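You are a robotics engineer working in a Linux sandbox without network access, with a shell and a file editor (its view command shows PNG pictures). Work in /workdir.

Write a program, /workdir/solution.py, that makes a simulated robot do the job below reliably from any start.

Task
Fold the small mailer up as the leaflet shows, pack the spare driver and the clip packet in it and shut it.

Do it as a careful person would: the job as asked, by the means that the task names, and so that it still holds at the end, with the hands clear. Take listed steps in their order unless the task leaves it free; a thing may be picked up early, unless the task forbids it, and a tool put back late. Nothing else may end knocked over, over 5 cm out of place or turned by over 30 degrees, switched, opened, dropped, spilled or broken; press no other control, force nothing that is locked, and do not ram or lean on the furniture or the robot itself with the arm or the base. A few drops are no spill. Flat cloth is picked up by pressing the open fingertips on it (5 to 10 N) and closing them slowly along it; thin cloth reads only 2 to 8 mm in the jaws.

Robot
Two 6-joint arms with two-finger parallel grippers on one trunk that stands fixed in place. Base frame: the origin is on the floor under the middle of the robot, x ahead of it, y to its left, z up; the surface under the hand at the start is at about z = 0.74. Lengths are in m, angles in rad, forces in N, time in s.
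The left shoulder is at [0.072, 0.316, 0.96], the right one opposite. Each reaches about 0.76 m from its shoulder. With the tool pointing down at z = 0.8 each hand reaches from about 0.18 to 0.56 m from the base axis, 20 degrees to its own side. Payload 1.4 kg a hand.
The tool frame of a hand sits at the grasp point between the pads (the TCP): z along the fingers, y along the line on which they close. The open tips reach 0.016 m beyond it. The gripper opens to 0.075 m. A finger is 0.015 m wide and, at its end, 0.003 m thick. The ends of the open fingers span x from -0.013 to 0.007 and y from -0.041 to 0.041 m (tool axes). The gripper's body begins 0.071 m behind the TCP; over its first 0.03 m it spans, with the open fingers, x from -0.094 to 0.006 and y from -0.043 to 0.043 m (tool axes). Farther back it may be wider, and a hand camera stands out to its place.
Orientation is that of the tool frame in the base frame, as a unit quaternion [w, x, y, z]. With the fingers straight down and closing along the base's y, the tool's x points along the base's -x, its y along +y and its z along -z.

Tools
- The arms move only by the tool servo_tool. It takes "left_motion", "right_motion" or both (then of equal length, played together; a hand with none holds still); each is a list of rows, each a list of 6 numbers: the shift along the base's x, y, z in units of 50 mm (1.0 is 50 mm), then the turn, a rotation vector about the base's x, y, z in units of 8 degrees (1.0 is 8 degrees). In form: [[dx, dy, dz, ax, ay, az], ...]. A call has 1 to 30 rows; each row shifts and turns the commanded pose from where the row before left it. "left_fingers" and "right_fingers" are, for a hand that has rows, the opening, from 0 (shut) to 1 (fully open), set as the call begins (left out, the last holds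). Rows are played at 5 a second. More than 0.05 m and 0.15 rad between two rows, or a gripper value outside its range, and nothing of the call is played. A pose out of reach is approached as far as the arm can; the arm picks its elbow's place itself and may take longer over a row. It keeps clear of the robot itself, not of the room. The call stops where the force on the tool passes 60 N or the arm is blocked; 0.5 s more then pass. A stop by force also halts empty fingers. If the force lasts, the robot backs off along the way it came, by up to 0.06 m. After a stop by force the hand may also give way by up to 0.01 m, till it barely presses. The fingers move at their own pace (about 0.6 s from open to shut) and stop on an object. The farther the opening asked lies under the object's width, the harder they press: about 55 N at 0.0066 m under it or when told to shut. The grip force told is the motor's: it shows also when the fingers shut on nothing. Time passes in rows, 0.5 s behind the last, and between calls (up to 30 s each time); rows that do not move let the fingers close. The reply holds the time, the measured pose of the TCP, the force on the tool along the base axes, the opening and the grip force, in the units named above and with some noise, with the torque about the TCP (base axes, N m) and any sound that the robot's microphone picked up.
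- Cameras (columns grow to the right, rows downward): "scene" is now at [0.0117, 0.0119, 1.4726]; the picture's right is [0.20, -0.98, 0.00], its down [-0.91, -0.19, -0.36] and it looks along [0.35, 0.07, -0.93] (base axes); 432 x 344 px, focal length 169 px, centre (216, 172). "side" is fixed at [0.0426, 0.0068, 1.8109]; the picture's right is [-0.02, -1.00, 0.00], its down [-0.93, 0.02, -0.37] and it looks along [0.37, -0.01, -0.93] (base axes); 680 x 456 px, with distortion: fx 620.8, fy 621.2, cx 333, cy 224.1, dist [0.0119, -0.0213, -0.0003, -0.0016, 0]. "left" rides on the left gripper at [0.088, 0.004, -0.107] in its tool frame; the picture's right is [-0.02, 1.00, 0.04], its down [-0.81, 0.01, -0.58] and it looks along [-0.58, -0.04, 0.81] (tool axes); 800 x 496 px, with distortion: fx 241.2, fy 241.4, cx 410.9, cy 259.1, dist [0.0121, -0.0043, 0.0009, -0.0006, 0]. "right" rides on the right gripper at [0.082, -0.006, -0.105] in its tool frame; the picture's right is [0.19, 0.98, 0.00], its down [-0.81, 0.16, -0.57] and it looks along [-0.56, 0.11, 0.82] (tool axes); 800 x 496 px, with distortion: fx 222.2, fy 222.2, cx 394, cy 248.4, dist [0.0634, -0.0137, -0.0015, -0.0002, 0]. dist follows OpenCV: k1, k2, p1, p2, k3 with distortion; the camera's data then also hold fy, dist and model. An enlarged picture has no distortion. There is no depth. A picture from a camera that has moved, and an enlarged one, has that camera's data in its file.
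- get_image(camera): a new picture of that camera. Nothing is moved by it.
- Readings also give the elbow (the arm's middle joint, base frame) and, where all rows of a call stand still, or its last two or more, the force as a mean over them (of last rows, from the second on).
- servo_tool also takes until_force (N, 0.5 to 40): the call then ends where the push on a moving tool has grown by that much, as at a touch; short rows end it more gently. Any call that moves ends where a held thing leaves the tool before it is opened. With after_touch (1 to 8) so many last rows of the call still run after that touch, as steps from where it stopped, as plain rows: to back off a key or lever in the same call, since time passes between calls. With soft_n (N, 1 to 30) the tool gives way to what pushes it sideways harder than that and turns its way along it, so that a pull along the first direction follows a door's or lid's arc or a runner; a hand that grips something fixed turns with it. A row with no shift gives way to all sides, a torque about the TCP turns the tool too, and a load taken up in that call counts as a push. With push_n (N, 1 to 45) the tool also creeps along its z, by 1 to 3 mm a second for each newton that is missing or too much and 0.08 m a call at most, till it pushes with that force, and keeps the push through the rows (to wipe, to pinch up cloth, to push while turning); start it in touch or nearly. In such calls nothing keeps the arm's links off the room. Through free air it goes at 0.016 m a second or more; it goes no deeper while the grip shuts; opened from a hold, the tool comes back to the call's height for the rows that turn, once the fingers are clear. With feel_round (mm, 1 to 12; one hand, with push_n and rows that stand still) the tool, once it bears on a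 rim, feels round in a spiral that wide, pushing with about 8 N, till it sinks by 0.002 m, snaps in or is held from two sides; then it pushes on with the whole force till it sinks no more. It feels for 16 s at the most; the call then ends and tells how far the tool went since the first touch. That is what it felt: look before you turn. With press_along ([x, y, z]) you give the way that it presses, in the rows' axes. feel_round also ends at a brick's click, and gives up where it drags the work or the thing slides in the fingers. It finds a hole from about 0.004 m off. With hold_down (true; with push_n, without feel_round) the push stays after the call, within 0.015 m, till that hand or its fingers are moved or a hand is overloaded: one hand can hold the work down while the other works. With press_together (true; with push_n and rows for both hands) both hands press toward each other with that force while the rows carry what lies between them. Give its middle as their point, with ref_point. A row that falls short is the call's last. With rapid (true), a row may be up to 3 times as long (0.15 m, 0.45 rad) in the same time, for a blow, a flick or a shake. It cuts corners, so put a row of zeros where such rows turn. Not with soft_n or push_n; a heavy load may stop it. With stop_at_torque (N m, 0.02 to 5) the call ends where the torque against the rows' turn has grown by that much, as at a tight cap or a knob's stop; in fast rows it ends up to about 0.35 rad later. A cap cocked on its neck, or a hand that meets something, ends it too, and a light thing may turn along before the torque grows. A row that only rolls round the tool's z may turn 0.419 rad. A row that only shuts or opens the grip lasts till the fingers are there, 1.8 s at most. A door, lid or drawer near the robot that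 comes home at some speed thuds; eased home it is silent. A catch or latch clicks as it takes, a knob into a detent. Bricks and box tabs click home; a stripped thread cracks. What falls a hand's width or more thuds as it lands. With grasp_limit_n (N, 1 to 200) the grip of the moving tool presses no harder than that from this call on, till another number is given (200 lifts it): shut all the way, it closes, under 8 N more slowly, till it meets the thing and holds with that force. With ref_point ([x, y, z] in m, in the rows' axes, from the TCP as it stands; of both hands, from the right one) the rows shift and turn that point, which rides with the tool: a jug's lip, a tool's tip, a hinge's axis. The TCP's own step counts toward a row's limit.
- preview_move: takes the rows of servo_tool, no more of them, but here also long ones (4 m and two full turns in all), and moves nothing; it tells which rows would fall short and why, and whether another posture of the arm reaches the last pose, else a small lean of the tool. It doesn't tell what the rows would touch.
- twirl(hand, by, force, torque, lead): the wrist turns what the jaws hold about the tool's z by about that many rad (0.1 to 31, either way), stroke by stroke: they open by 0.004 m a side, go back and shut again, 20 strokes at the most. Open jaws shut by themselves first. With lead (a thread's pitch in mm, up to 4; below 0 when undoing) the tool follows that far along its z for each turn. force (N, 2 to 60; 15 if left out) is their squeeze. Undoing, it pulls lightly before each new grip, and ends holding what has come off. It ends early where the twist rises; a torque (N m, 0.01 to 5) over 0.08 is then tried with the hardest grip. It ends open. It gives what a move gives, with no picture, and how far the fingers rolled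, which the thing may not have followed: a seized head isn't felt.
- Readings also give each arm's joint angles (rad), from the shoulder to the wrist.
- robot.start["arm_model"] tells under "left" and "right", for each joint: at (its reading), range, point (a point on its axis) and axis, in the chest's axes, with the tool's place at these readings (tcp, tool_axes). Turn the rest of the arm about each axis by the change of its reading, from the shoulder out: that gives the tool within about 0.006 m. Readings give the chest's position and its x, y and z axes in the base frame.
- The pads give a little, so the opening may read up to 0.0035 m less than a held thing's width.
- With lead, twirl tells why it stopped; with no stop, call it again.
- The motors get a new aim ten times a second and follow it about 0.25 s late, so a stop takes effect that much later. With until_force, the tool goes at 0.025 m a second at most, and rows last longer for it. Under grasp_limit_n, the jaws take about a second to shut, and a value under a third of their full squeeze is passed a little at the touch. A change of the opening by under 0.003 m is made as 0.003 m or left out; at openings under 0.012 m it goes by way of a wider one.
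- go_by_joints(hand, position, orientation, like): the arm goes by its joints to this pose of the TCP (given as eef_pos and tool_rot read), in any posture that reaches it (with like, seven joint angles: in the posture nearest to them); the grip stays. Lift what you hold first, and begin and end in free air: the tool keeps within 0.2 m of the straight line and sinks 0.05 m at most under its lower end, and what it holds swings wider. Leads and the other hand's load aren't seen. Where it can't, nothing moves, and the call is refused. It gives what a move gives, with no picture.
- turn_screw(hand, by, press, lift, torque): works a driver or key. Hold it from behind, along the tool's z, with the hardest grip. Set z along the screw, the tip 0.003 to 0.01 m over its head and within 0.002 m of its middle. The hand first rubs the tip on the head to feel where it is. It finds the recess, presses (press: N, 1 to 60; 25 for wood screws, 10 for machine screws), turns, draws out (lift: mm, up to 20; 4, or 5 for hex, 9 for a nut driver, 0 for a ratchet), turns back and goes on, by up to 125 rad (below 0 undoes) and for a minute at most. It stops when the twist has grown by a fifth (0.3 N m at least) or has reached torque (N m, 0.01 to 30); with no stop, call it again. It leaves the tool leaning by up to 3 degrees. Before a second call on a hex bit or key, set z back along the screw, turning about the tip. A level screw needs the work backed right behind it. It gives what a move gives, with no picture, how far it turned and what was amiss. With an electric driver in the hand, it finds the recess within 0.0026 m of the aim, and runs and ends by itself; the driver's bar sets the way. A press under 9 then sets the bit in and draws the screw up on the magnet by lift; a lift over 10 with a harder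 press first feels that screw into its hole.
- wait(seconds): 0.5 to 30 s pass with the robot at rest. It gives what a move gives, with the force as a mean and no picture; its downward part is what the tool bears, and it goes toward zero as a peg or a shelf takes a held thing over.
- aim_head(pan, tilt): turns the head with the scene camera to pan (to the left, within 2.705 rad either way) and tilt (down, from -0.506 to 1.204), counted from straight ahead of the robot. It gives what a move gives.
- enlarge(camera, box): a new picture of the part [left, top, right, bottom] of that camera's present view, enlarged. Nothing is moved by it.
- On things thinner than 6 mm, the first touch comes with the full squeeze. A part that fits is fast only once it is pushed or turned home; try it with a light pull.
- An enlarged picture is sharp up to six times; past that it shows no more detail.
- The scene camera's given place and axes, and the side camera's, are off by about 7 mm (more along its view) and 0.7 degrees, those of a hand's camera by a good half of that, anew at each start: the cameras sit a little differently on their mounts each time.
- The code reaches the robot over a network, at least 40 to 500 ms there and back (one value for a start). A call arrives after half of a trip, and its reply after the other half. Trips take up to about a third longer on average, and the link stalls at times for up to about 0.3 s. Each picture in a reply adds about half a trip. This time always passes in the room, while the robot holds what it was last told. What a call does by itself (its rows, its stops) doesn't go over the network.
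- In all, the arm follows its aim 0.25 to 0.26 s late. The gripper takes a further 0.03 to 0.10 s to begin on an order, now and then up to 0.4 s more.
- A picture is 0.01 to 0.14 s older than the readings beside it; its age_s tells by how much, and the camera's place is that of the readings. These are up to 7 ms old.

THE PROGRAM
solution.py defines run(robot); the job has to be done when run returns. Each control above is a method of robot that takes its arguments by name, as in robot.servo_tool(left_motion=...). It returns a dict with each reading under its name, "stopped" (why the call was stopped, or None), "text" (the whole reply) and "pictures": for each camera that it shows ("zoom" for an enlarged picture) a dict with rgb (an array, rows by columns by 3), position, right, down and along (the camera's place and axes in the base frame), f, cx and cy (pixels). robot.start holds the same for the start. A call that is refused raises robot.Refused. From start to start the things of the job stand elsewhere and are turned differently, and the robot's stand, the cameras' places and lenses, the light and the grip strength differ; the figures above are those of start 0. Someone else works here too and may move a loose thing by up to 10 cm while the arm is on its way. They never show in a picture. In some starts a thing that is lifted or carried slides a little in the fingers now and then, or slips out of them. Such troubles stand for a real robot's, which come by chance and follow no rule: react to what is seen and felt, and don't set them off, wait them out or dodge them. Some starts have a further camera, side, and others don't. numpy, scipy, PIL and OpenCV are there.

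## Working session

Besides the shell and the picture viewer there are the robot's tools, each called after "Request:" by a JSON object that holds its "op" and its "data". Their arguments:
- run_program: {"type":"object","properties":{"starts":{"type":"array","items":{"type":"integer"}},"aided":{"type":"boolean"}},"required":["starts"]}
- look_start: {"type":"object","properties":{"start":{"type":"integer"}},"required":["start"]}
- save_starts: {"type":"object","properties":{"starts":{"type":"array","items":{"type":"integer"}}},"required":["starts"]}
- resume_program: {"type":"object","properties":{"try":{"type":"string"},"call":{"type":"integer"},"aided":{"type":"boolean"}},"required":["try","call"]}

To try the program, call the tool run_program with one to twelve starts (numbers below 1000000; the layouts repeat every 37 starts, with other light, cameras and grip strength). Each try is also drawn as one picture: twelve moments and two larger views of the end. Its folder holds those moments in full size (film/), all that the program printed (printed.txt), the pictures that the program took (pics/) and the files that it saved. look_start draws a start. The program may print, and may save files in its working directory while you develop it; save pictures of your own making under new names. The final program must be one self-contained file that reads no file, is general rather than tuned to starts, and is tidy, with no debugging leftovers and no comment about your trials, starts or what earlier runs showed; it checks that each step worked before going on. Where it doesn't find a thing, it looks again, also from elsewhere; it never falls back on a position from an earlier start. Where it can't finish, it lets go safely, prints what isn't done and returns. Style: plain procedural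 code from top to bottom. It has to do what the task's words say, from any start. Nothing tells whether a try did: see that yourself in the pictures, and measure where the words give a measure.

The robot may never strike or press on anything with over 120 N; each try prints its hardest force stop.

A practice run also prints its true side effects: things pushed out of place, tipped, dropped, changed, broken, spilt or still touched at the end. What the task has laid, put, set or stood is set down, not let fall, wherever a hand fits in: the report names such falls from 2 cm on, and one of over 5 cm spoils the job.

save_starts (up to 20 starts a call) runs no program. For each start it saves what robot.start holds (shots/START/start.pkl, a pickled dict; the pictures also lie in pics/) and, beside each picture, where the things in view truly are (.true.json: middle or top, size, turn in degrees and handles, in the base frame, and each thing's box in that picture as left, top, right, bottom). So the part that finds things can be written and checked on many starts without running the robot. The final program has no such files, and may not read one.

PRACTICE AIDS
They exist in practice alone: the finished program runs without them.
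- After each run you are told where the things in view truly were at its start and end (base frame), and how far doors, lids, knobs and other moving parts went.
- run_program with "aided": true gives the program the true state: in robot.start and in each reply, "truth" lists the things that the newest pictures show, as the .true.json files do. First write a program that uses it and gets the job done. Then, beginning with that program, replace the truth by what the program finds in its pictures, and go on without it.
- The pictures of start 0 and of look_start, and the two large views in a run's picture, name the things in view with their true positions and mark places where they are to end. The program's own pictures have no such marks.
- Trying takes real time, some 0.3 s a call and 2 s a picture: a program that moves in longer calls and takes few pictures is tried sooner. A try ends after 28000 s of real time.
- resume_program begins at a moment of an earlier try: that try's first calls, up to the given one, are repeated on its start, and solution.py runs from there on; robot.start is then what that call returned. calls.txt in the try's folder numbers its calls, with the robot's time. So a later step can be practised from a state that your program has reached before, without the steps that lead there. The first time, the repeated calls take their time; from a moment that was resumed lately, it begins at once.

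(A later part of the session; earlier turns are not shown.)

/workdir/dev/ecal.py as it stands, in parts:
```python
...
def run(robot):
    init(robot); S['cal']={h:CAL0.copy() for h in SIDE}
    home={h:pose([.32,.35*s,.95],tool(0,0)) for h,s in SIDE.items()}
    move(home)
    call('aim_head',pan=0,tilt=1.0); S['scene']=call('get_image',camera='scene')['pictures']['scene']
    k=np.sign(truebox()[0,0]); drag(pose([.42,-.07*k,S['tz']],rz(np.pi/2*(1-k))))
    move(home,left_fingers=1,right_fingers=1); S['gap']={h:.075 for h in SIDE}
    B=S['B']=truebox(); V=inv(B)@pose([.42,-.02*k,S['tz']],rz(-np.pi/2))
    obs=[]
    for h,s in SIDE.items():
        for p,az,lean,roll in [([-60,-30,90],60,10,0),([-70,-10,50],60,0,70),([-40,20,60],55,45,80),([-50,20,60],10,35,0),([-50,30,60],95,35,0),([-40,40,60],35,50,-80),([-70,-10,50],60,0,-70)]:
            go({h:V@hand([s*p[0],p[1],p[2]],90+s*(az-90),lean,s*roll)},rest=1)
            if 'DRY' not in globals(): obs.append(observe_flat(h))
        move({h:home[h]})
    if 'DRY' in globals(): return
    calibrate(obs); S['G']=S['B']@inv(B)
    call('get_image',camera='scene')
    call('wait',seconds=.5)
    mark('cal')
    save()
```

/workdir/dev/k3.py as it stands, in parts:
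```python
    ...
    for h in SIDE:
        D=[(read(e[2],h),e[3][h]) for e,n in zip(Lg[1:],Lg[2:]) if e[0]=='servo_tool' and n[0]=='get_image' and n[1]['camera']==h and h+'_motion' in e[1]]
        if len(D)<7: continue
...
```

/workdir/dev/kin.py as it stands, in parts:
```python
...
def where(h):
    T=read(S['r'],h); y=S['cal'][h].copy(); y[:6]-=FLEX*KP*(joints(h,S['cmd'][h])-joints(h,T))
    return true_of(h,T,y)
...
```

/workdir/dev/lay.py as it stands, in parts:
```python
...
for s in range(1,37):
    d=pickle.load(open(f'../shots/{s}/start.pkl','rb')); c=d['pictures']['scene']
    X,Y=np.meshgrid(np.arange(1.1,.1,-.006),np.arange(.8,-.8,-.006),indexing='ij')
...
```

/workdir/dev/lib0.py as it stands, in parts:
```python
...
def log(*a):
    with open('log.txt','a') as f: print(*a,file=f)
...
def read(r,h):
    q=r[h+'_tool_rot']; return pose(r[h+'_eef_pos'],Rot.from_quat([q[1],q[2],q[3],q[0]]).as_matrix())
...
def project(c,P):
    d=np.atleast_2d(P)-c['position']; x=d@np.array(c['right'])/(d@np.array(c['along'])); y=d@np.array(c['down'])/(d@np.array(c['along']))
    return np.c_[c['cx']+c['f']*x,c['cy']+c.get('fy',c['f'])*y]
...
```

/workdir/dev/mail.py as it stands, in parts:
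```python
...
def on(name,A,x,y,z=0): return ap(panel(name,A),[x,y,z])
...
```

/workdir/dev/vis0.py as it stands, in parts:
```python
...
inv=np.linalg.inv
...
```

```bash
mkdir -p /workdir/src; cd /workdir/src; cat > a_arm.py <<'E'
"""Fold the small mailer, pack the spare driver and the clip packet in it, and shut it.

Lengths are in mm and forces in N. Angles are in degrees, joint angles in rad.
The mailer's frame lies in the middle of its floor, with y toward the lid and z up.
Each fold is written for one side; with S['flip'] set it is mirrored and the hands swap roles.
"""
from itertools import product

import cv2
import numpy as np
from numpy.linalg import inv, norm
from scipy.ndimage import map_coordinates
from scipy.optimize import least_squares
from scipy.spatial.transform import Rotation

S = {}  # what is known at present: readings, calibration, the mailer's pose and its folds


# ---------------------------------------------------------------- geometry

def sin(a):
    return np.sin(np.radians(a))


def cos(a):
    return np.cos(np.radians(a))


def bearing(v):
    return np.degrees(np.arctan2(v[1], v[0]))


def pose(p, R=np.eye(3)):
    T = np.eye(4)
    T[:3, :3], T[:3, 3] = R, p
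    return T


def rot(v):
    """Rotation matrix of a rotation vector in rad."""
    return cv2.Rodrigues(np.array(v, float))[0]


def rotvec(R):
    return Rotation.from_matrix(R).as_rotvec()


def frame(p=(0, 0, 0), rx=0, ry=0, rz=0):
    """Pose at p, turned by a rotation vector in degrees."""
    return pose(p, rot(np.radians([rx, ry, rz])))


def twist(x):
    return pose(x[:3], rot(x[3:]))


def apply(T, points):
    return np.asarray(points) @ T[:3, :3].T + T[:3, 3]


# ---------------------------------------------------------------- the arms

L, R = 'left', 'right'
SIDE = {L: 1, R: -1}
OTHER = {L: R, R: L}
TIP = 17.5  # from the TCP to the fingertips
WRIST = np.array([44, 0, 166.2])  # from the wrist to the TCP, in tool axes
LIMITS = np.array([[-2.58, 2.58], [-1.53, 2.05], [0.40, 3.05], [-1.53, 1.53], [-1.53, 1.53], [-2.05, 2.05]])
STIFFNESS = np.array([80, 80, 80, 10, 10, 10.])  # N m / rad, of the motors
FLEX = np.array([.001, .001, .0018, .0055, .0055, .0055])  # rad / N m, which the motors don't read
# An arm's calibration: 6 joint offsets, its mount's pose, 4 joints' sag, and its camera's pose.
CAL_MEAN = np.r_[np.zeros(12), FLEX[1:5], np.zeros(6)]
CAL_SPREAD = np.r_[[.012] * 3, [.035] * 3, [5] * 3, [.007] * 3, .001, .001, .003, .003, [4] * 3, [.006] * 3]


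def chain(h, q):
    """The TCP's pose at joint angles q, with a point on each joint's axis and the axes."""
    shoulder = np.array([60, 300 * SIDE[h], 960.])
    turned = rot([0, 0, q[0]])
    out, across, up = turned.T
    forearm = q[1] + q[2] - .2402
    p1 = shoulder + 20 * out
    p2 = p1 + 264 * (np.sin(q[1]) * out + np.cos(q[1]) * up)
    p3 = p2 + 252.3 * (np.sin(forearm) * out + np.cos(forearm) * up)
    pitched = turned @ rot([0, q[1] + q[2] + q[3], 0])
    p4 = p3 + 74 * pitched[:, 2]
    tool = pitched @ rot([q[4], 0, 0]) @ rot([0, 0, q[5]])
    return (pose(p4 + tool @ WRIST, tool), np.array([shoulder, p1, p2, p3, p4, p4]),
            np.array([up, across, across, across, pitched[:, 0], tool[:, 2]]))


def joints(h, T):
    """The joint angles that bring the TCP to T."""
    w = apply(T, -WRIST) - [60, 300 * SIDE[h], 960]
    swing = np.arctan2(w[1], w[0])
    tool = rot([0, 0, -swing]) @ T[:3, :3]
    pitch = np.arctan2(tool[0, 2], tool[2, 2]) % (2 * np.pi)
    r, z = np.hypot(w[0], w[1]) - 20 - 74 * np.sin(pitch), w[2] - 74 * np.cos(pitch)
    bend = np.arccos(np.clip((r * r + z * z - 264 ** 2 - 252.3 ** 2) / (2 * 264 * 252.3), -1, 1))
    lift = np.arctan2(r, z) - np.arctan2(252.3 * np.sin(bend), 264 + 252.3 * np.cos(bend))
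    return np.array([swing, lift, bend + .2402, pitch - lift - bend - .2402,
                     -np.arcsin(np.clip(tool[1, 2], -1, 1)), np.arctan2(tool[1, 0], tool[1, 1])])


def margin(h, T):
    """How far, in rad, the joints stay from their limits at T."""
    q = joints(h, T)
    return min((q - LIMITS[:, 0]).min(), (LIMITS[:, 1] - q).min())


def posture(h, T):
    """The joint angles at T, and the torques of the arm's own weight on the joints."""
    q = joints(h, T)
    _, P, axes = chain(h, q)
    motor = P[4] + 40 * axes[5]
    middles = np.array([(P[1] + P[2]) / 2, (P[2] + P[3]) / 2, (P[3] + P[4]) / 2, motor, .7 * motor + .3 * T[:3, 3]])
    weights = 9.8 * np.array([1.3, 1, .45, .4, .6])
    torques = np.zeros(6)
    for j in range(1, 6):
        moment = weights[j - 1:] @ (middles[j - 1:] - P[j]) / 1000
        torques[j] = moment[0] * axes[j, 1] - moment[1] * axes[j, 0]
    return q, torques


def true_pose(h, q, torques, cal):
    """Where the TCP truly is when the motors read q."""
    mount = pose([60, 300 * SIDE[h], 920])
    bent = q + cal[:6] + np.r_[0, cal[12:16], 0] * torques
    return mount @ twist(cal[6:12]) @ inv(mount) @ chain(h, bent)[0]


def reading(h):
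    return pose(1000 * np.array(S['reply'][h + '_eef_pos']),
                Rotation.from_quat(np.roll(S['reply'][h + '_tool_rot'], -1)).as_matrix())


def hand_pose(h):
    """Where the TCP truly is now, with the arm bent by what it presses on."""
    q, torques = posture(h, reading(h))
    return true_pose(h, q - FLEX * STIFFNESS * (joints(h, S['cmd'][h]) - q), torques, S['cal'][h])


# ---------------------------------------------------------------- moving
# A waypoint is a 4 x 6 array: the TCP's pose, the force to exert and the point where it acts.

def at(p, camera, lean_x=0, lean_y=0, finger=0, force=(0, 0, 0)):
    """Waypoint with a fingertip at p. The hand's camera is on the side with the given bearing, the
    wrist leans toward x and y, and finger tells how far along the tool's y that fingertip is."""
    T = frame(p, -lean_y, lean_x) @ frame(rz=camera) @ frame(rx=180) @ pose([0, -finger, -TIP])
    return np.c_[T, [*force, 0], [*p, 1]]


def loaded(way, force, point=None):
    """The same waypoint with another force."""
    return np.c_[way[:, :4], [*force, 0], way[:, 5] if point is None else [*point, 1]]


def pressed(way, force):
    return loaded(way, [0, 0, -force])


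def raised(way, height):
    return pose([0, 0, height]) @ pressed(way, 0)


def drawn(way, distance):
    """The waypoint drawn back along the fingers."""
    return pose(-distance * way[:3, 2]) @ pressed(way, 0)


def mirrored(way):
    return np.diag([-1., 1, 1, 1]) @ way @ np.diag([1., -1, 1, 1, 1, 1])


def command(h, way):
    """The pose to command so that the soft arm comes to the waypoint and exerts its force."""
    T = goal = way[:, :4]
    for _ in range(3):
        q, torques = posture(h, T)
        T = chain(h, q)[0] @ inv(true_pose(h, q, torques, S['cal'][h])) @ goal
    q = joints(h, T)
    _, P, axes = chain(h, q)
    point = apply(T @ inv(goal), way[:3, 5])
    q = q + np.cross(axes, point - P) @ way[:3, 4] / 1000 * (1 / STIFFNESS + FLEX)
    return chain(h, np.clip(q, *LIMITS.T))[0]


def call(name, **args):
    reply = getattr(S['robot'], name)(**args)
    if 'left_eef_pos' in reply:
        S['reply'] = reply
    S['clicks'] += reply['text'].count('click')
    return reply


def play(goals, step, turn_step, still, args):
    """Send the rows that lead each hand through its commanded poses. Returns why it ended early, or ''."""
    rows = {h: [] for h in goals}
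    for i in range(max(map(len, goals.values()))):
        shifts = {}
        for h, poses in goals.items():
            start, end = S['cmd'][h], poses[min(i, len(poses) - 1)]
            shifts[h] = np.r_[end[:3, 3] - start[:3, 3], np.degrees(rotvec(end[:3, :3] @ start[:3, :3].T))]
            S['cmd'][h] = end
        n = 1 + int(max(max(norm(d[:3]) / step, norm(d[3:]) / turn_step) for d in shifts.values()))
        for h, d in shifts.items():
            rows[h] += [(d / n / [50, 50, 50, 8, 8, 8]).tolist()] * n
    rows = {h + '_motion': own + [[0] * 6] * still for h, own in rows.items()}
    for first in range(0, max(map(len, rows.values())), 30):
        reply = call('servo_tool', **{key: own[first:first + 30] for key, own in rows.items()}, **args)
        if reply['stopped'] or 'out of reach' in reply['text']:
            S['cmd'].update({h: reading(h) for h in (SIDE if reply['stopped'] else goals)})
            return reply['stopped'] or 'a pose is out of reach'
    return ''


def go(paths, jaws=None, grip=None, step=30, turn_step=7, still=0):
    """Move the hands through waypoints in the base frame. jaws holds openings, grip limits their force."""
    args = {h + '_fingers': min(gap / 75, 1) for h, gap in (jaws or {}).items()}
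    if grip:
        args['grasp_limit_n'] = grip
    goals = {h: [command(h, way) for way in np.reshape(path, (-1, 4, 6))] for h, path in paths.items()}
    ends = {h: [goals[h][-1] if h in goals else S['cmd'][h]] for h in SIDE}
    for _ in range(3):
        why = play(goals, step, turn_step, still, args)
        if 'left the tool' not in why:
            break
        goals = ends  # card that gives way in the jaws also ends a call, and both hands slacken
    if why:
        raise InterruptedError(why)


def who(role):
    return OTHER[role] if S['flip'] else role


def placed(path):
    """Waypoints given in the mailer's frame, in the base frame."""
    return S['box'] @ (mirrored(np.array(path)) if S['flip'] else np.array(path))


def act(role, path, jaws=None, other=None, **args):
    """Move one hand, and with other the second one too, through waypoints in the mailer's frame."""
    h = who(role)
    paths = {h: placed(path)} if other is None else {h: placed(path), OTHER[h]: placed(other)}
    go(paths, None if jaws is None else {h: jaws}, **args)


def act_both(path, jaws=None, **args):
    """Move the two hands as mirror images of each other."""
    go({who(L): placed(path), who(R): placed(mirrored(np.array(path)))},
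       None if jaws is None else {L: jaws, R: jaws}, **args)


def fingertip(role, finger=0):
    """Where a fingertip is now, in the mailer's frame."""
    return apply(inv(S['box']) @ hand_pose(who(role)), [0, -finger if S['flip'] else finger, TIP])


def gap(h):
    return 1000 * S['reply'][h + '_finger_gap']


def wait(seconds):
    call('wait', seconds=seconds)


def hold_down(role, way, force):
    """Set a fingertip on the card and keep pressing."""
    act(role, [drawn(way, 30), drawn(way, 7)], jaws=0)
    act(role, [way, pressed(way, 3)], step=6)
    act(role, [pressed(way, force * k / 3) for k in (1, 2, 3)], step=15)


def ease_off(role, way, force, distance):
    """End what hold_down began and draw the hand back."""
    act(role, [pressed(way, f) for f in (force * 2 / 3, force / 3, 3)], step=20)
    act(role, [pressed(way, -3), raised(drawn(way, distance), 10)], step=12)


def trim(h):
    """In free air the readings show what is being commanded; keep the own count in line with them."""
    error = inv(S['cmd'][h]) @ reading(h)
    if norm(error[:3, 3]) > 12 or norm(rotvec(error[:3, :3])) > .04:
        S['trims'][h] = 0
    S['trims'][h] = min(S['trims'][h] + 1, 8)
    S['cmd'][h] = S['cmd'][h] @ twist(np.r_[error[:3, 3], rotvec(error[:3, :3])] / S['trims'][h])


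def swing_to(h, way):
    """Waypoints along a straight line to way, turning the wrist the way round that its joints allow."""
    start = hand_pose(h)
    q0, q1 = joints(h, start), joints(h, way)
    poses = [pose(start[:3, 3] * (1 - t) + way[:3, 3] * t, chain(h, q0 * (1 - t) + q1 * t)[0][:3, :3])
             for t in (1 / 3, 2 / 3)]
    return [T @ inv(way[:, :4]) @ way for T in poses] + [way]


def stand_by(place=(330, 340, 170), camera=125):
    """Bring both hands, open, to their own sides, with their cameras toward the middle."""
    x, y, z = place
    go({h: swing_to(h, at([x, s * y, S['table'] + z], s * camera)) for h, s in SIDE.items()},
       {L: 75, R: 75}, grip=200, step=40, still=1)
    for h in SIDE:
        trim(h)


def let_go():
    """Take the force off both hands, open them and draw them back and up."""
    ways = {h: hand_pose(h) @ inv(at([0, 0, 0], 0)[:, :4]) @ at([0, 0, 0], 0) for h in SIDE}
    jaws = {h: gap(h) + 25 if gap(h) > 1 else 0 for h in SIDE}
    for (back, up), h in product(((0, 0), (60, 10), (60, 70)), SIDE):
        try:
            go({h: raised(drawn(ways[h], back), up)}, {h: jaws[h]}, grip=200, step=15, still=2)
        except (InterruptedError, S['robot'].Refused):
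            continue
        if back:
            trim(h)
E
cat > b_model.py <<'E'


# ---------------------------------------------------------------- the mailer

def mailer_panels():
    """For each panel of the flat blank: its parent, a point on its crease, the direction away from the
    crease, and its corners."""
    halves = {
        'floor': (None, (0, 0), (0, 0), [(88.3, -51.5), (88.3, 51.5)]),
        'front': ('floor', (0, -51.5), (0, -1), [(84.8, -109.4), (84.8, -51)]),
        'back': ('floor', (0, 51.5), (0, 1), [(84.8, 51), (84.8, 109.4)]),
        'lid': ('back', (0, 109.4), (0, 1), [(77, 109), (77, 209)]),
        'tuck': ('lid', (0, 209), (0, 1), [(72.4, 208.5), (72.4, 242), (66, 254), (53, 260.7)])}
    sided = {
        'front ear': ('front', 84.8, [(84.3, -54.8), (132, -54.8), (132, -91), (106.8, -105.8), (84.3, -107.2)]),
        'back ear': ('back', 84.8, [(84.3, 54.8), (132, 54.8), (132, 91), (106.8, 105.8), (84.3, 107.2)]),
        'outer': ('floor', 88.3, [(87.8, -52.9), (146.4, -52.9), (146.4, 52.9), (87.8, 52.9)]),
        'top': ('outer', 146.4, [(145.4, -48.7), (154, -48.5), (154, 48.5), (145.4, 48.7)]),
        'inner': ('top', 153, [(152.5, -48.5), (208.7, -45.6), (208.7, 45.6), (152.5, 48.5)]),
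        'wing': ('lid', 77, [(76.5, 112.3), (92.6, 116.7), (110, 131.5), (125.9, 154.4), (125.9, 184.7), (76.5, 202.6)])}
    panels = {name: (parent, point, way, np.array(half + [(-x, y) for x, y in half[::-1]]))
              for name, (parent, point, way, half) in halves.items()}
    for (side, s), (name, (parent, x, corners)) in product(SIDE.items(), sided.items()):
        parent = parent if parent in halves else f'{side} {parent}'
        panels[f'{side} {name}'] = (parent, (-s * x, 0), (-s, 0), np.array(corners) * [-s, 1])
    return panels


PANELS = mailer_panels()
CARD = 1.5  # half of the card's thickness
HALF_OUTLINE = [
    (0, -98.3), (5.5, -99.8), (9.6, -103.9), (11.1, -109.4), (84.8, -109.4), (85, -107.2), (106.8, -105.8),
    (132.1, -91.2), (132.1, -58.8), (128, -54.8), (84.8, -54.8), (84.8, -51.5), (88.2, -51.5), (94, -52.9),
    (146.3, -52.9), (146.3, -48.7), (208.7, -45.6), (208.7, -10.2), (211.9, -7.8), (211.9, 7.8), (208.7, 10.2),
    (208.7, 45.6), (146.3, 48.7), (146.3, 52.9), (94, 52.9), (88.2, 51.5), (84.8, 51.5), (84.8, 54.8), (128, 54.8),
    (132.1, 58.8), (132.1, 91.2), (106.8, 105.8), (85, 107.2), (84.8, 109.4), (77, 109.4), (77, 112.3),
    (85.5, 113.6), (92.6, 116.7), (101.4, 122.8), (110, 131.5), (120, 144.6), (125.9, 154.4), (125.9, 184.7),
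    (77, 202.6), (77, 209), (72.4, 209), (72.4, 238.5), (71, 246.5), (66.2, 254), (58.7, 259.1), (50.7, 260.7)]
OUTLINE = np.array([(x, y, CARD) for x, y in HALF_OUTLINE] + [(-x, y, CARD) for x, y in HALF_OUTLINE[:0:-1]])
MIDDLE = np.array([0, 50, 0])  # of the flat blank


def panel_pose(name, folds):
    """Takes a point of a panel from its place in the flat blank to its place in the folded mailer."""
    parent, (x, y), (dx, dy), _ = PANELS[name]
    if parent is None:
        return np.eye(4)
    angle = folds.get(name, 0)
    return panel_pose(parent, folds) @ frame([x, y, 0], angle * dy, -angle * dx) @ pose([-x, -y, 0])


def on_panel(name, folds, point):
    """A point of a panel when so folded, and the direction in which a push folds it further."""
    T = panel_pose(name, folds)
    return apply(T, point), T[:3, 2]


def own(name):
    """The name of such a panel on the side that is being worked on."""
    return f'{who(L)} {name}'
E
cat > c_see.py <<'E'


# ---------------------------------------------------------------- cameras

GRID = 4  # mm per cell of a map of the table
AREA = (100, 900, -700, 700)  # what such a map covers: x from and to, y from and to
HEAD_SPREAD = np.array([7, 7, 12, .012, .012, .012])


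def given_pose(picture):
    u, _, vt = np.linalg.svd(np.c_[picture['right'], picture['down'], picture['along']])
    return pose(1000 * np.array(picture['position']), u @ vt)


def view_of(camera, picture):
    """A picture together with the transform from the base frame to its camera's frame."""
    if camera == 'scene':
        T = given_pose(picture) @ twist(S['head'])
    else:
        T = hand_pose(camera) @ inv(reading(camera)) @ given_pose(picture) @ twist(S['cal'][camera][16:])
    return dict(picture, camera=camera, rgb=picture['rgb'].astype(np.float32), base=inv(T))


def photo(camera):
    return view_of(camera, call('get_image', camera=camera)['pictures'][camera])


def pixels(view, Q):
    """Where points given in the camera's frame show in its picture."""
    z = np.maximum(Q[..., 2], 1)
    x, y = Q[..., 0] / z, Q[..., 1] / z
    if view.get('dist') is not None:
        k1, k2, p1, p2, k3 = view['dist']
        r = np.minimum(x * x + y * y, 4.5)
        g = 1 + r * (k1 + r * (k2 + r * k3))
        x, y = x * g + 2 * p1 * x * y + p2 * (r + 2 * x * x), y * g + p1 * (r + 2 * y * y) + 2 * p2 * x * y
    return np.stack([view['cx'] - .5 + view['f'] * x, view['cy'] - .5 + view.get('fy', view['f']) * y], -1)


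def close_up(points, border):
    """An enlarged picture from the scene camera that shows these points with a border round them."""
    scene = S['scene']
    Q = apply(scene['base'], points)
    uv = pixels(scene, Q)
    size = np.array(scene['rgb'].shape[1::-1])
    share = np.max((np.ptp(uv, axis=0) + 2 * border * scene['f'] / Q[:, 2].mean()) / size)
    half = np.clip(share, 1 / 6, .99) * size / 2
    middle = np.clip((uv.min(0) + uv.max(0)) / 2, half, size - half)
    box = np.r_[middle - half, middle + half].round().astype(int).tolist()
    return view_of('scene', call('enlarge', camera='scene', box=box)['pictures']['zoom'])


def sample(image, uv):
    return map_coordinates(image, [uv[..., 1], uv[..., 0]], order=1, mode='nearest')


def blur(image, sigma):
    return cv2.GaussianBlur(image.astype(np.float32), (0, 0), sigma)


def morph(mask, operation, size):
    return cv2.morphologyEx(mask.astype(np.uint8), operation, np.ones((size, size), np.uint8))


def map_points(area=AREA, cell=GRID, height=0):
    """A grid of points on a level plane at a height over the table: rows along x, columns along y."""
    x, y = np.meshgrid(np.arange(*area[:2], cell), np.arange(*area[2:], cell), indexing='ij')
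    return np.dstack([x, y, np.full(x.shape, S['table'] + height)])


def colours_at(view, points):
    """The colours that a picture shows at a grid of points; black where they are out of view."""
    uv = pixels(view, apply(view['base'], points)).astype(np.float32)
    return cv2.remap(view['rgb'], np.clip(uv, -9, 9999), None, cv2.INTER_LINEAR)


def footprint(box):
    """The cells of the table's map that the flat blank covers when it lies at box."""
    cells = (apply(box, OUTLINE)[:, 1::-1] - [AREA[2], AREA[0]]) / GRID
    shape = (AREA[1] - AREA[0]) // GRID, (AREA[3] - AREA[2]) // GRID
    return cv2.fillPoly(np.zeros(shape, np.uint8), [np.round(cells).astype(np.int32)], 1)


# ---------------------------------------------------------------- the flat blank and the table

def search_blank(view, yaws):
    """Where the blank's brown shape fits a picture best, and how well, up to 1."""
    top = colours_at(view, map_points()) + 4
    warmth = np.log(top[..., 0] / top[..., 2])
    seen = top.min(2) > 4
    cool = np.percentile(warmth[50:150, 75:275][seen[50:150, 75:275]], 25)
    warmth = np.where(seen, np.clip(warmth - cool, .15, .6), .25).astype(np.float32)
    best = 0, None
    for yaw in yaws:
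        box = frame([AREA[0] + 240, AREA[2] + 240, S['table']], rz=yaw) @ pose(-MIDDLE)
        inside = footprint(box)[:120, :120].astype(np.float32)
        ring = morph(inside, cv2.MORPH_DILATE, 11) - inside
        score = cv2.matchTemplate(warmth, inside / inside.sum() - ring / ring.sum(), cv2.TM_CCORR) / .45
        if score.max() > best[0]:
            i, j = np.unravel_index(score.argmax(), score.shape)
            best = score.max(), pose([i * GRID, j * GRID, 0]) @ box
    return best


def outline_samples():
    """Points along the blank's outline and its two slots, with the outward directions there."""
    slots = [np.array([(x - 2.35, -10.9, CARD), (x - 2.35, 10.9, CARD), (x + 2.35, 10.9, CARD), (x + 2.35, -10.9, CARD)])
             for x in (-81.6, 81.6)]
    points, normals = [], []
    for loop in [OUTLINE] + slots:
        for a, b in zip(loop, np.roll(loop, -1, 0)):
            n = int(norm(b - a) / 4)
            if norm(b - a) >= 5 and abs(a[0] + b[0]) < 420:
                points += [a + (b - a) * (k + .5) / n for k in range(n)]
                normals += [np.cross(b - a, [0, 0, 1]) / norm(b - a)] * n
    return np.array(points), np.array(normals)


def find_edges(view, M, warmth, hidden, reach):
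    """Outline points, the pixels within reach of them where the brown ends, and the normals there."""
    points, normals = outline_samples()
    Q = apply(M, points)
    uv = pixels(view, Q)
    along = pixels(view, apply(M, points + .1 * np.cross([0, 0, 1], normals))) - uv
    across = along[:, ::-1] * [1, -1] / (norm(along, axis=1)[:, None] + 1e-12)
    scale = np.sum(across * (pixels(view, apply(M, points + normals)) - uv), 1)
    across *= np.sign(scale)[:, None]
    offsets = np.arange(-reach, reach + .01, .5)
    lines = uv[:, None] + offsets[:, None] * across[:, None]
    drop = sample(warmth, lines - across[:, None]) - sample(warmth, lines + across[:, None])
    k = np.clip(drop.argmax(1), 1, len(offsets) - 2)
    before, peak, after = (drop[np.arange(len(k)), k + d] for d in (-1, 0, 1))
    fine = np.clip((before - after) / np.minimum(before - 2 * peak + after, -1e-6) / 4, -.5, .5)
    found = uv + (offsets[k] + fine)[:, None] * across
    narrow = (abs(points[:, 0]) < 131) & (abs(points[:, 1]) < 56)
    good = ((uv > 4) & (uv < np.array(warmth.shape[::-1]) - 5)).all(1) & (norm(Q[:, :2], axis=1) < 1.9 * Q[:, 2])
    good &= (~narrow | (abs(scale) > 1.5) & (reach < 6)) & (peak > 9) & (sample(hidden, found) < .1)
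    return points[good], found[good], across[good]


def fit_blank(view, box):
    """Fit the blank's outline to a picture. Gives its pose in the camera's frame and a weight matrix for
    errors of that pose, or None if the outline isn't there."""
    warmth, light = blur(view['rgb'][..., 0] - view['rgb'][..., 2], .8), blur(view['rgb'].mean(2), 1)
    dark = light < .55 * np.median(light[warmth > .7 * np.percentile(warmth, 97)])
    hidden = morph(morph(dark, cv2.MORPH_OPEN, 7), cv2.MORPH_DILATE, 9).astype(np.float32)
    M = view['base'] @ box
    units = np.array([10, 10, 10, .01, .01, .01])

    def misses(x):
        return np.sum((pixels(view, apply(twist(x * units) @ M, points)) - found) * across, 1)

    for reach in (30, 20, 12, 6, 3, 2.5):
        points, found, across = find_edges(view, M, warmth, hidden, reach)
        if len(points) < 50:
            return None
        damping = np.repeat([reach / 3, .1], 3)
        fit = least_squares(lambda x: np.r_[misses(x), damping * x], np.zeros(6), loss='cauchy',
                            f_scale=max(.4, reach / 6))
        M = twist(fit.x * units) @ M
    left_over = misses(np.zeros(6))
    if np.median(abs(left_over)) > .45:
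        return None
    J = np.array([(misses(d * 1e-3) - left_over) / 1e-3 for d in np.eye(6)]).T / units
    covariance = inv(J.T @ J + 1e-6 * np.eye(6)) + np.diag([.2] * 3 + [.0008] * 3) ** 2
    return M, np.linalg.cholesky(inv(covariance)).T


def learn_colours(view, box):
    """Note how the table and the card look to this camera."""
    top, inside = colours_at(view, map_points()), footprint(box)
    ring = morph(inside, cv2.MORPH_DILATE, 21) > morph(inside, cv2.MORPH_DILATE, 7)
    core = morph(inside, cv2.MORPH_ERODE, 5) > 0
    S['colours'][view['camera']] = [np.median(top[part & (top.min(2) > 0)], 0) for part in (ring, core)]


def find_blank():
    """Find the flat blank with the scene camera. Returns the sighting, for the calibration."""
    for pan in (None, .3, -.3, 0):
        if pan is not None:
            stand_by(WIDE, 180)
            call('aim_head', pan=pan, tilt=1.0)
        S['scene'] = photo('scene')
        score, box = search_blank(S['scene'], range(0, 360, 4))
        if score < .4:
            continue
        view = close_up(apply(box, OUTLINE), 40)
        fit = fit_blank(view, box)
        if fit:
            seen = inv(view['base']) @ fit[0]
            eye, middle = inv(view['base'])[:3, 3], apply(seen, MIDDLE)
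            middle = eye + (middle - eye) * (S['table'] - eye[2]) / (middle[2] - eye[2])
            S['box'] = frame(middle, rz=bearing(seen[:, 0])) @ pose(-MIDDLE)
            learn_colours(view, S['box'])
            return {'camera': 'scene', 'mount': given_pose(view), 'fit': fit}
    raise RuntimeError('the flat mailer was not found')


def table_mask(top):
    """The cells of a map that have the table's colour."""
    ratio = np.log((blur(top, .7) + 4) / (S['colours']['scene'][0] + 4))
    return (np.ptp(ratio, axis=2) < .11) & (abs(ratio.mean(2)) < .35)


def find_table_edge():
    """The table's near edge, as a and b in x = a + b y."""
    top = colours_at(close_up(map_points((150, 460, -450, 460), 150).reshape(-1, 3), 0), map_points())
    table, light = table_mask(top).astype(np.float32), np.log(top.mean(2) + 4)
    a, b, y = np.meshgrid(np.arange(150, 480, 2.), np.arange(-.4, .4, .01), np.arange(-400, 401, 8), indexing='ij')
    uv = np.stack([y - AREA[2], a + b * y - AREA[0]], -1) / GRID
    step = np.clip(sample(light, uv + [0, 1]) - sample(light, uv - [0, 1]), 0, .3)
    score = (step * sample(table, uv + [0, 3]) * sample(table, uv + [0, 10])).sum(2)
    return a[..., 0].flat[score.argmax()], b[..., 0].flat[score.argmax()]


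def behind_edge(points):
    """How far points lie from the table's near edge."""
    a, b = S['edge']
    return (points[..., 0] - a - b * points[..., 1]) / np.hypot(1, b)


# ---------------------------------------------------------------- calibration

WIDE = (150, 580, 250)  # a place for the hands that leaves the whole table in view


def fingertip_marks(opening):
    return np.array([[5.5, s * (opening / 2 + 1), 15] for s in (-1, 1)])


def find_fingertips(view, mount, opening):
    """The pixels of both dark fingertips in a hand's picture, or None if their ground isn't plain."""
    light, tips = blur(view['rgb'].mean(2), .7), []
    for mark in fingertip_marks(opening):
        tip, shank = pixels(view, apply(inv(mount), [mark, mark - [5, -np.sign(mark[1]), 15]]))
        along = (tip - shank) / norm(tip - shank) * view['f'] / 250
        grid = (tip + np.arange(-30, 22, .25)[:, None, None] * along
                + np.arange(-24, 24, .25)[:, None] * [along[1], -along[0]])
        patch = sample(light, grid)
        finger, ground = np.percentile(patch[:60], 8), np.median(patch[130:])
        labels = cv2.connectedComponents((patch < (finger + ground) / 2).astype(np.uint8))[1]
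        if ground - finger < 20 or patch[170:].std() > 12 or not labels[0].any():
            return None
        i, j = np.nonzero(labels == np.bincount(labels[0][labels[0] > 0]).argmax())
        tips.append(grid[i.max(), j[i >= i.max() - 4]].mean(0))
    return np.array(tips)


def sight_blank(h, search):
    """What a hand's camera sees of the blank, as a list of one sighting or none."""
    view = photo(h)
    mount = inv(reading(h)) @ given_pose(view)
    tips = find_fingertips(view, mount, gap(h))
    if tips is not None:
        S['tips'][h].append({'pixels': tips, 'view': dict(view, rgb=None), 'mount': mount, 'gap': gap(h)})
    box = search_blank(view, bearing(S['box'][:, 0]) + np.arange(-12, 13, 3))[1] if search else S['box']
    fit = None if box is None else fit_blank(view, box)
    if not fit:
        return []
    if search:
        learn_colours(dict(view, base=fit[0] @ inv(S['box'])), S['box'])
    return [{'camera': h, 'mount': mount, 'fit': fit, 'posture': posture(h, reading(h))}]


def calibrate(sightings):
    """Fit the errors of both arms and all cameras to these sightings of the blank and to earlier ones."""
    S['rounds'].append((S['box'], sightings))

    def unpack(x):
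        boxes = [pose([20 * u, 20 * v, 741 + 10 * x[50] - box[2, 3]]) @ box @ frame(rz=3 * w)
                 for (box, _), (u, v, w) in zip(S['rounds'], x[51:].reshape(-1, 3))]
        return {L: CAL_MEAN + x[:22] * CAL_SPREAD, R: CAL_MEAN + x[22:44] * CAL_SPREAD}, x[44:50] * HEAD_SPREAD, boxes

    def misses(x):
        cal, head, boxes = unpack(x)
        out = [x]
        for box, (_, seen) in zip(boxes, S['rounds']):
            for one in seen:
                h, (M, weight) = one['camera'], one['fit']
                if h == 'scene':
                    camera = one['mount'] @ twist(head)
                else:
                    camera = true_pose(h, *one['posture'], cal[h]) @ one['mount'] @ twist(cal[h][16:])
                D = inv(camera) @ box @ inv(M)
                miss = weight @ np.r_[D[:3, 3], D[2, 1], D[0, 2], D[1, 0]]
                out.append(miss / (1 + miss @ miss / tolerance ** 2) ** .25)
        for h, tips in S['tips'].items():
            for last in tips[-1:]:
                marks = apply(inv(last['mount'] @ twist(cal[h][16:])), fingertip_marks(last['gap']))
                out.append((pixels(last['view'], marks) - np.median([t['pixels'] for t in tips], 0)).ravel() / .4)
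        return np.concatenate(out)

    x = np.zeros(51 + 3 * len(S['rounds']))
    for tolerance in (1000, 4):
        x = least_squares(misses, x, max_nfev=5, method='trf', x_scale=10).x
    S['cal'], S['head'], boxes = unpack(x)
    S['box'], S['table'] = boxes[-1], boxes[-1][2, 3]
    S['scene'] = view_of('scene', S['scene'])


def calibrate_roughly():
    """Look at the blank from well above, wherever it lies."""
    stand_by()
    sightings = [find_blank()]
    middle = apply(S['box'], MIDDLE)
    for h, s in SIDE.items():
        sightings += sight_blank(h, True)
        y = np.clip(s * middle[1] + 60, 70, 260)
        facing = np.clip(bearing([300 - middle[0], y + 40 - s * middle[1]]) % 360, 110, 180)
        for x, z, turned, lean in ((370, 130, -35, 0), (370, 100, 35, 0), (400, 110, 0, 20)):
            way = at([x, s * y, S['table'] + z], s * (facing + turned), lean * cos(facing), s * lean * sin(facing))
            go({h: swing_to(h, way)}, still=1)
            trim(h)
            sightings += sight_blank(h, True)
        stand_by()
    calibrate(sightings)


def calibrate_closely():
    """Look at the blank in its working place, from postures like those of the work."""
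    sightings = [find_blank()]
    poses = [((-30, 60, 90), 150, 10, 0), ((-10, 70, 50), 150, 0, 70), ((20, 40, 60), 145, 45, 80),
             ((20, 50, 60), 100, 35, 0), ((30, 50, 60), 185, 35, 0), ((40, 40, 60), 125, 50, -80),
             ((-10, 70, 50), 150, 0, -70)]
    middle = apply(S['box'], MIDDLE)
    for h, s in SIDE.items():
        seen = sight_blank(h, True)
        for (x, y, z), side, lean, roll in poses:
            way = at(middle + [x, s * y, z], s * (side - roll), lean * cos(side), s * lean * sin(side))
            go({h: swing_to(h, way)}, still=1)
            trim(h)
            seen += sight_blank(h, False)
        stand_by()
        if len(seen) < 4:
            raise RuntimeError(f"the {h} hand's camera doesn't make out the mailer")
        sightings += seen
    calibrate(sightings)
E
cat > t_survey.py <<'E'
import pickle,json,glob,sys,time
for f in ('a_arm','b_model','c_see'): exec(open(f'/workdir/src/{f}.py').read())
np.set_printoptions(precision=1,suppress=True,linewidth=200)
def truth_of(s):
    T={}
    for f in glob.glob(f'/workdir/shots/{s}/pics/*.true.json'):
        for t in json.load(open(f))['things']: T[t['name']]=t
    return T
def load(s):
    st=pickle.load(open(f'/workdir/shots/{s}/start.pkl','rb'))
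    S.update(reply=st,head=np.zeros(6),table=741,cal={h:CAL_MEAN for h in SIDE},colours={},flip=False); S['cmd']={h:reading(h) for h in SIDE}
    S['scene']=view_of('scene',st['pictures']['scene']); return st
def close_up(p,b): return S['scene']
if __name__=='__main__':
  for s in range(37):
    st=load(s); T=truth_of(s)['small mailer']; t=time.time()
    sc,box=search_blank(S['scene'],range(0,360,4)); learn_colours(S['scene'],box)
    e=max(norm(chain(h,np.delete(st[h+'_joint angles'],2)-[0,0,0,0,np.pi/2,0])[0][:3,3]-reading(h)[:3,3]) for h in SIDE)
    print(s,'%.2f'%sc,box[:2,3]-1000*np.array(T['centre'][:2]),round((bearing(box[:,0])-T['yaw']+180)%360-180),'edge %.0f %.2f'%find_table_edge(),end=' | ' if s%2==0 else '\n')
  print(time.time()-t)
E
python3 t_survey.py; grep -h "^TEXT" ../runs/*/log.txt | sed 's/TEXT [0-9]* //; s/[0-9.]\+/N/g' | sort | uniq -c | sort -rn | cut -c1-200 | head -20
```

```text
0 0.71 [ 3.5 10.4] -2 edge 252 -0.16 | 1 0.62 [-0.5 -0.4] 0 edge 224 0.03
2 0.67 [14.5  0.4] -1 edge 268 0.07 | 3 0.68 [ 2.7 -8.2] -2 edge 230 0.17
4 0.67 [-7.5  9. ] -2 edge 278 0.11 | 5 0.47 [18.3  4. ] 0 edge 258 0.00
6 0.60 [14.4  0.5] -1 edge 274 0.14 | 7 0.73 [-0.7 14. ] 0 edge 362 0.01
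8 0.69 [-16.7   4. ] 2 edge 306 0.19 | 9 0.88 [8.8 0.5] 0 edge 224 0.17
10 0.55 [ -3.  -11.5] 1 edge 222 0.10 | 11 0.84 [8.9 2. ] 1 edge 226 -0.06
12 0.83 [-7.5 -8. ] 1 edge 340 0.17 | 13 0.88 [-6.5 12.6] 0 edge 258 0.26
14 0.52 [-4.2  1.9] 1 edge 344 0.13 | 15 0.87 [9.6 0.1] 2 edge 266 0.08
16 0.75 [-11.4  -8.7] 1 edge 344 -0.12 | 17 0.70 [-10.5   5.4] 2 edge 300 -0.25
18 0.74 [ 3.6 -4.2] 0 edge 290 0.25 | 19 0.44 [-5.9  4. ] 1 edge 280 0.01
20 0.41 [ -0.9 -11. ] -1 edge 290 -0.19 | 21 0.90 [10.4 -1.1] 0 edge 240 0.04
22 0.66 [ -4.4 -13.2] 1 edge 214 -0.13 | 23 0.70 [9.5 4.9] -2 edge 206 0.01
24 0.75 [9.1 4. ] -2 edge 248 -0.24 | 25 0.67 [-9.2 -6.1] -1 edge 370 -0.23
26 0.59 [0.3 0. ] 3 edge 288 -0.14 | 27 0.69 [9.3 4. ] 0 edge 182 0.01
28 0.55 [18.6  0.8] 1 edge 260 0.14 | 29 0.64 [-2.7 -3.8] 1 edge 264 -0.04
30 0.83 [ 8.4 11.5] 0 edge 226 -0.13 | 31 0.69 [12.8 -5.3] 3 edge 276 -0.08
32 0.55 [12.5 -7.4] 0 edge 204 -0.04 | 33 0.58 [ 11.7 -13. ] -2 edge 272 -0.11
34 0.77 [3.1 0.7] 2 edge 262 0.02 | 35 0.71 [-12.4 -15.5] -1 edge 320 -0.08
36 0.57 [  2.4 -15.2] 1 edge 188 0.01 | 0.3292243480682373
    203 stops so far: N
     15 left hand out of reach, approached as far as the arm can: row N (row N: the arm would meet the other arm; short by N m and N rad)
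     10 right hand out of reach, approached as far as the arm can: row N (row N: the arm would meet the other arm; short by N m and N rad)
      8 stopped in row N (left hand): the arm was blocked (arm near the other arm); the commanded pose is now the measured one
      5 the left forearm leant on something, up to N N
      5 stopped in row N (left hand): the held thing left the tool; the commanded pose is now the measured one
      4 stopped in row N (left hand): the arm was blocked (hand on the other arm); the commanded pose is now the measured one
      2 stopped in row N (right hand): the held thing left the tool; the commanded pose is now the measured one
      2 stopped in row N (left hand): the arm was blocked (forearm on the other arm); the commanded pose is now the measured one
      2 heard: click
      1 the right forearm leant on something, up to N N
      1 the left wrist leant on something, up to N N
      1 right hand out of reach, approached as far as the arm can: row N (row N: the arm would meet the robot's body; short by N m and N rad)
      1 right hand out of reach, approached as far as the arm can: row N (row N: the arm can't take that pose from this posture; short by N m and N rad)
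      1 left hand out of reach, approached as far as the arm can: row N (row N: the arm would meet the robot's body; short by N m and N rad)
      1 left hand out of reach, approached as far as the arm can: row N (row N: joint N at its end (N is at the shoulder); short by N m and N rad)
      1 heard: thud, thud
```

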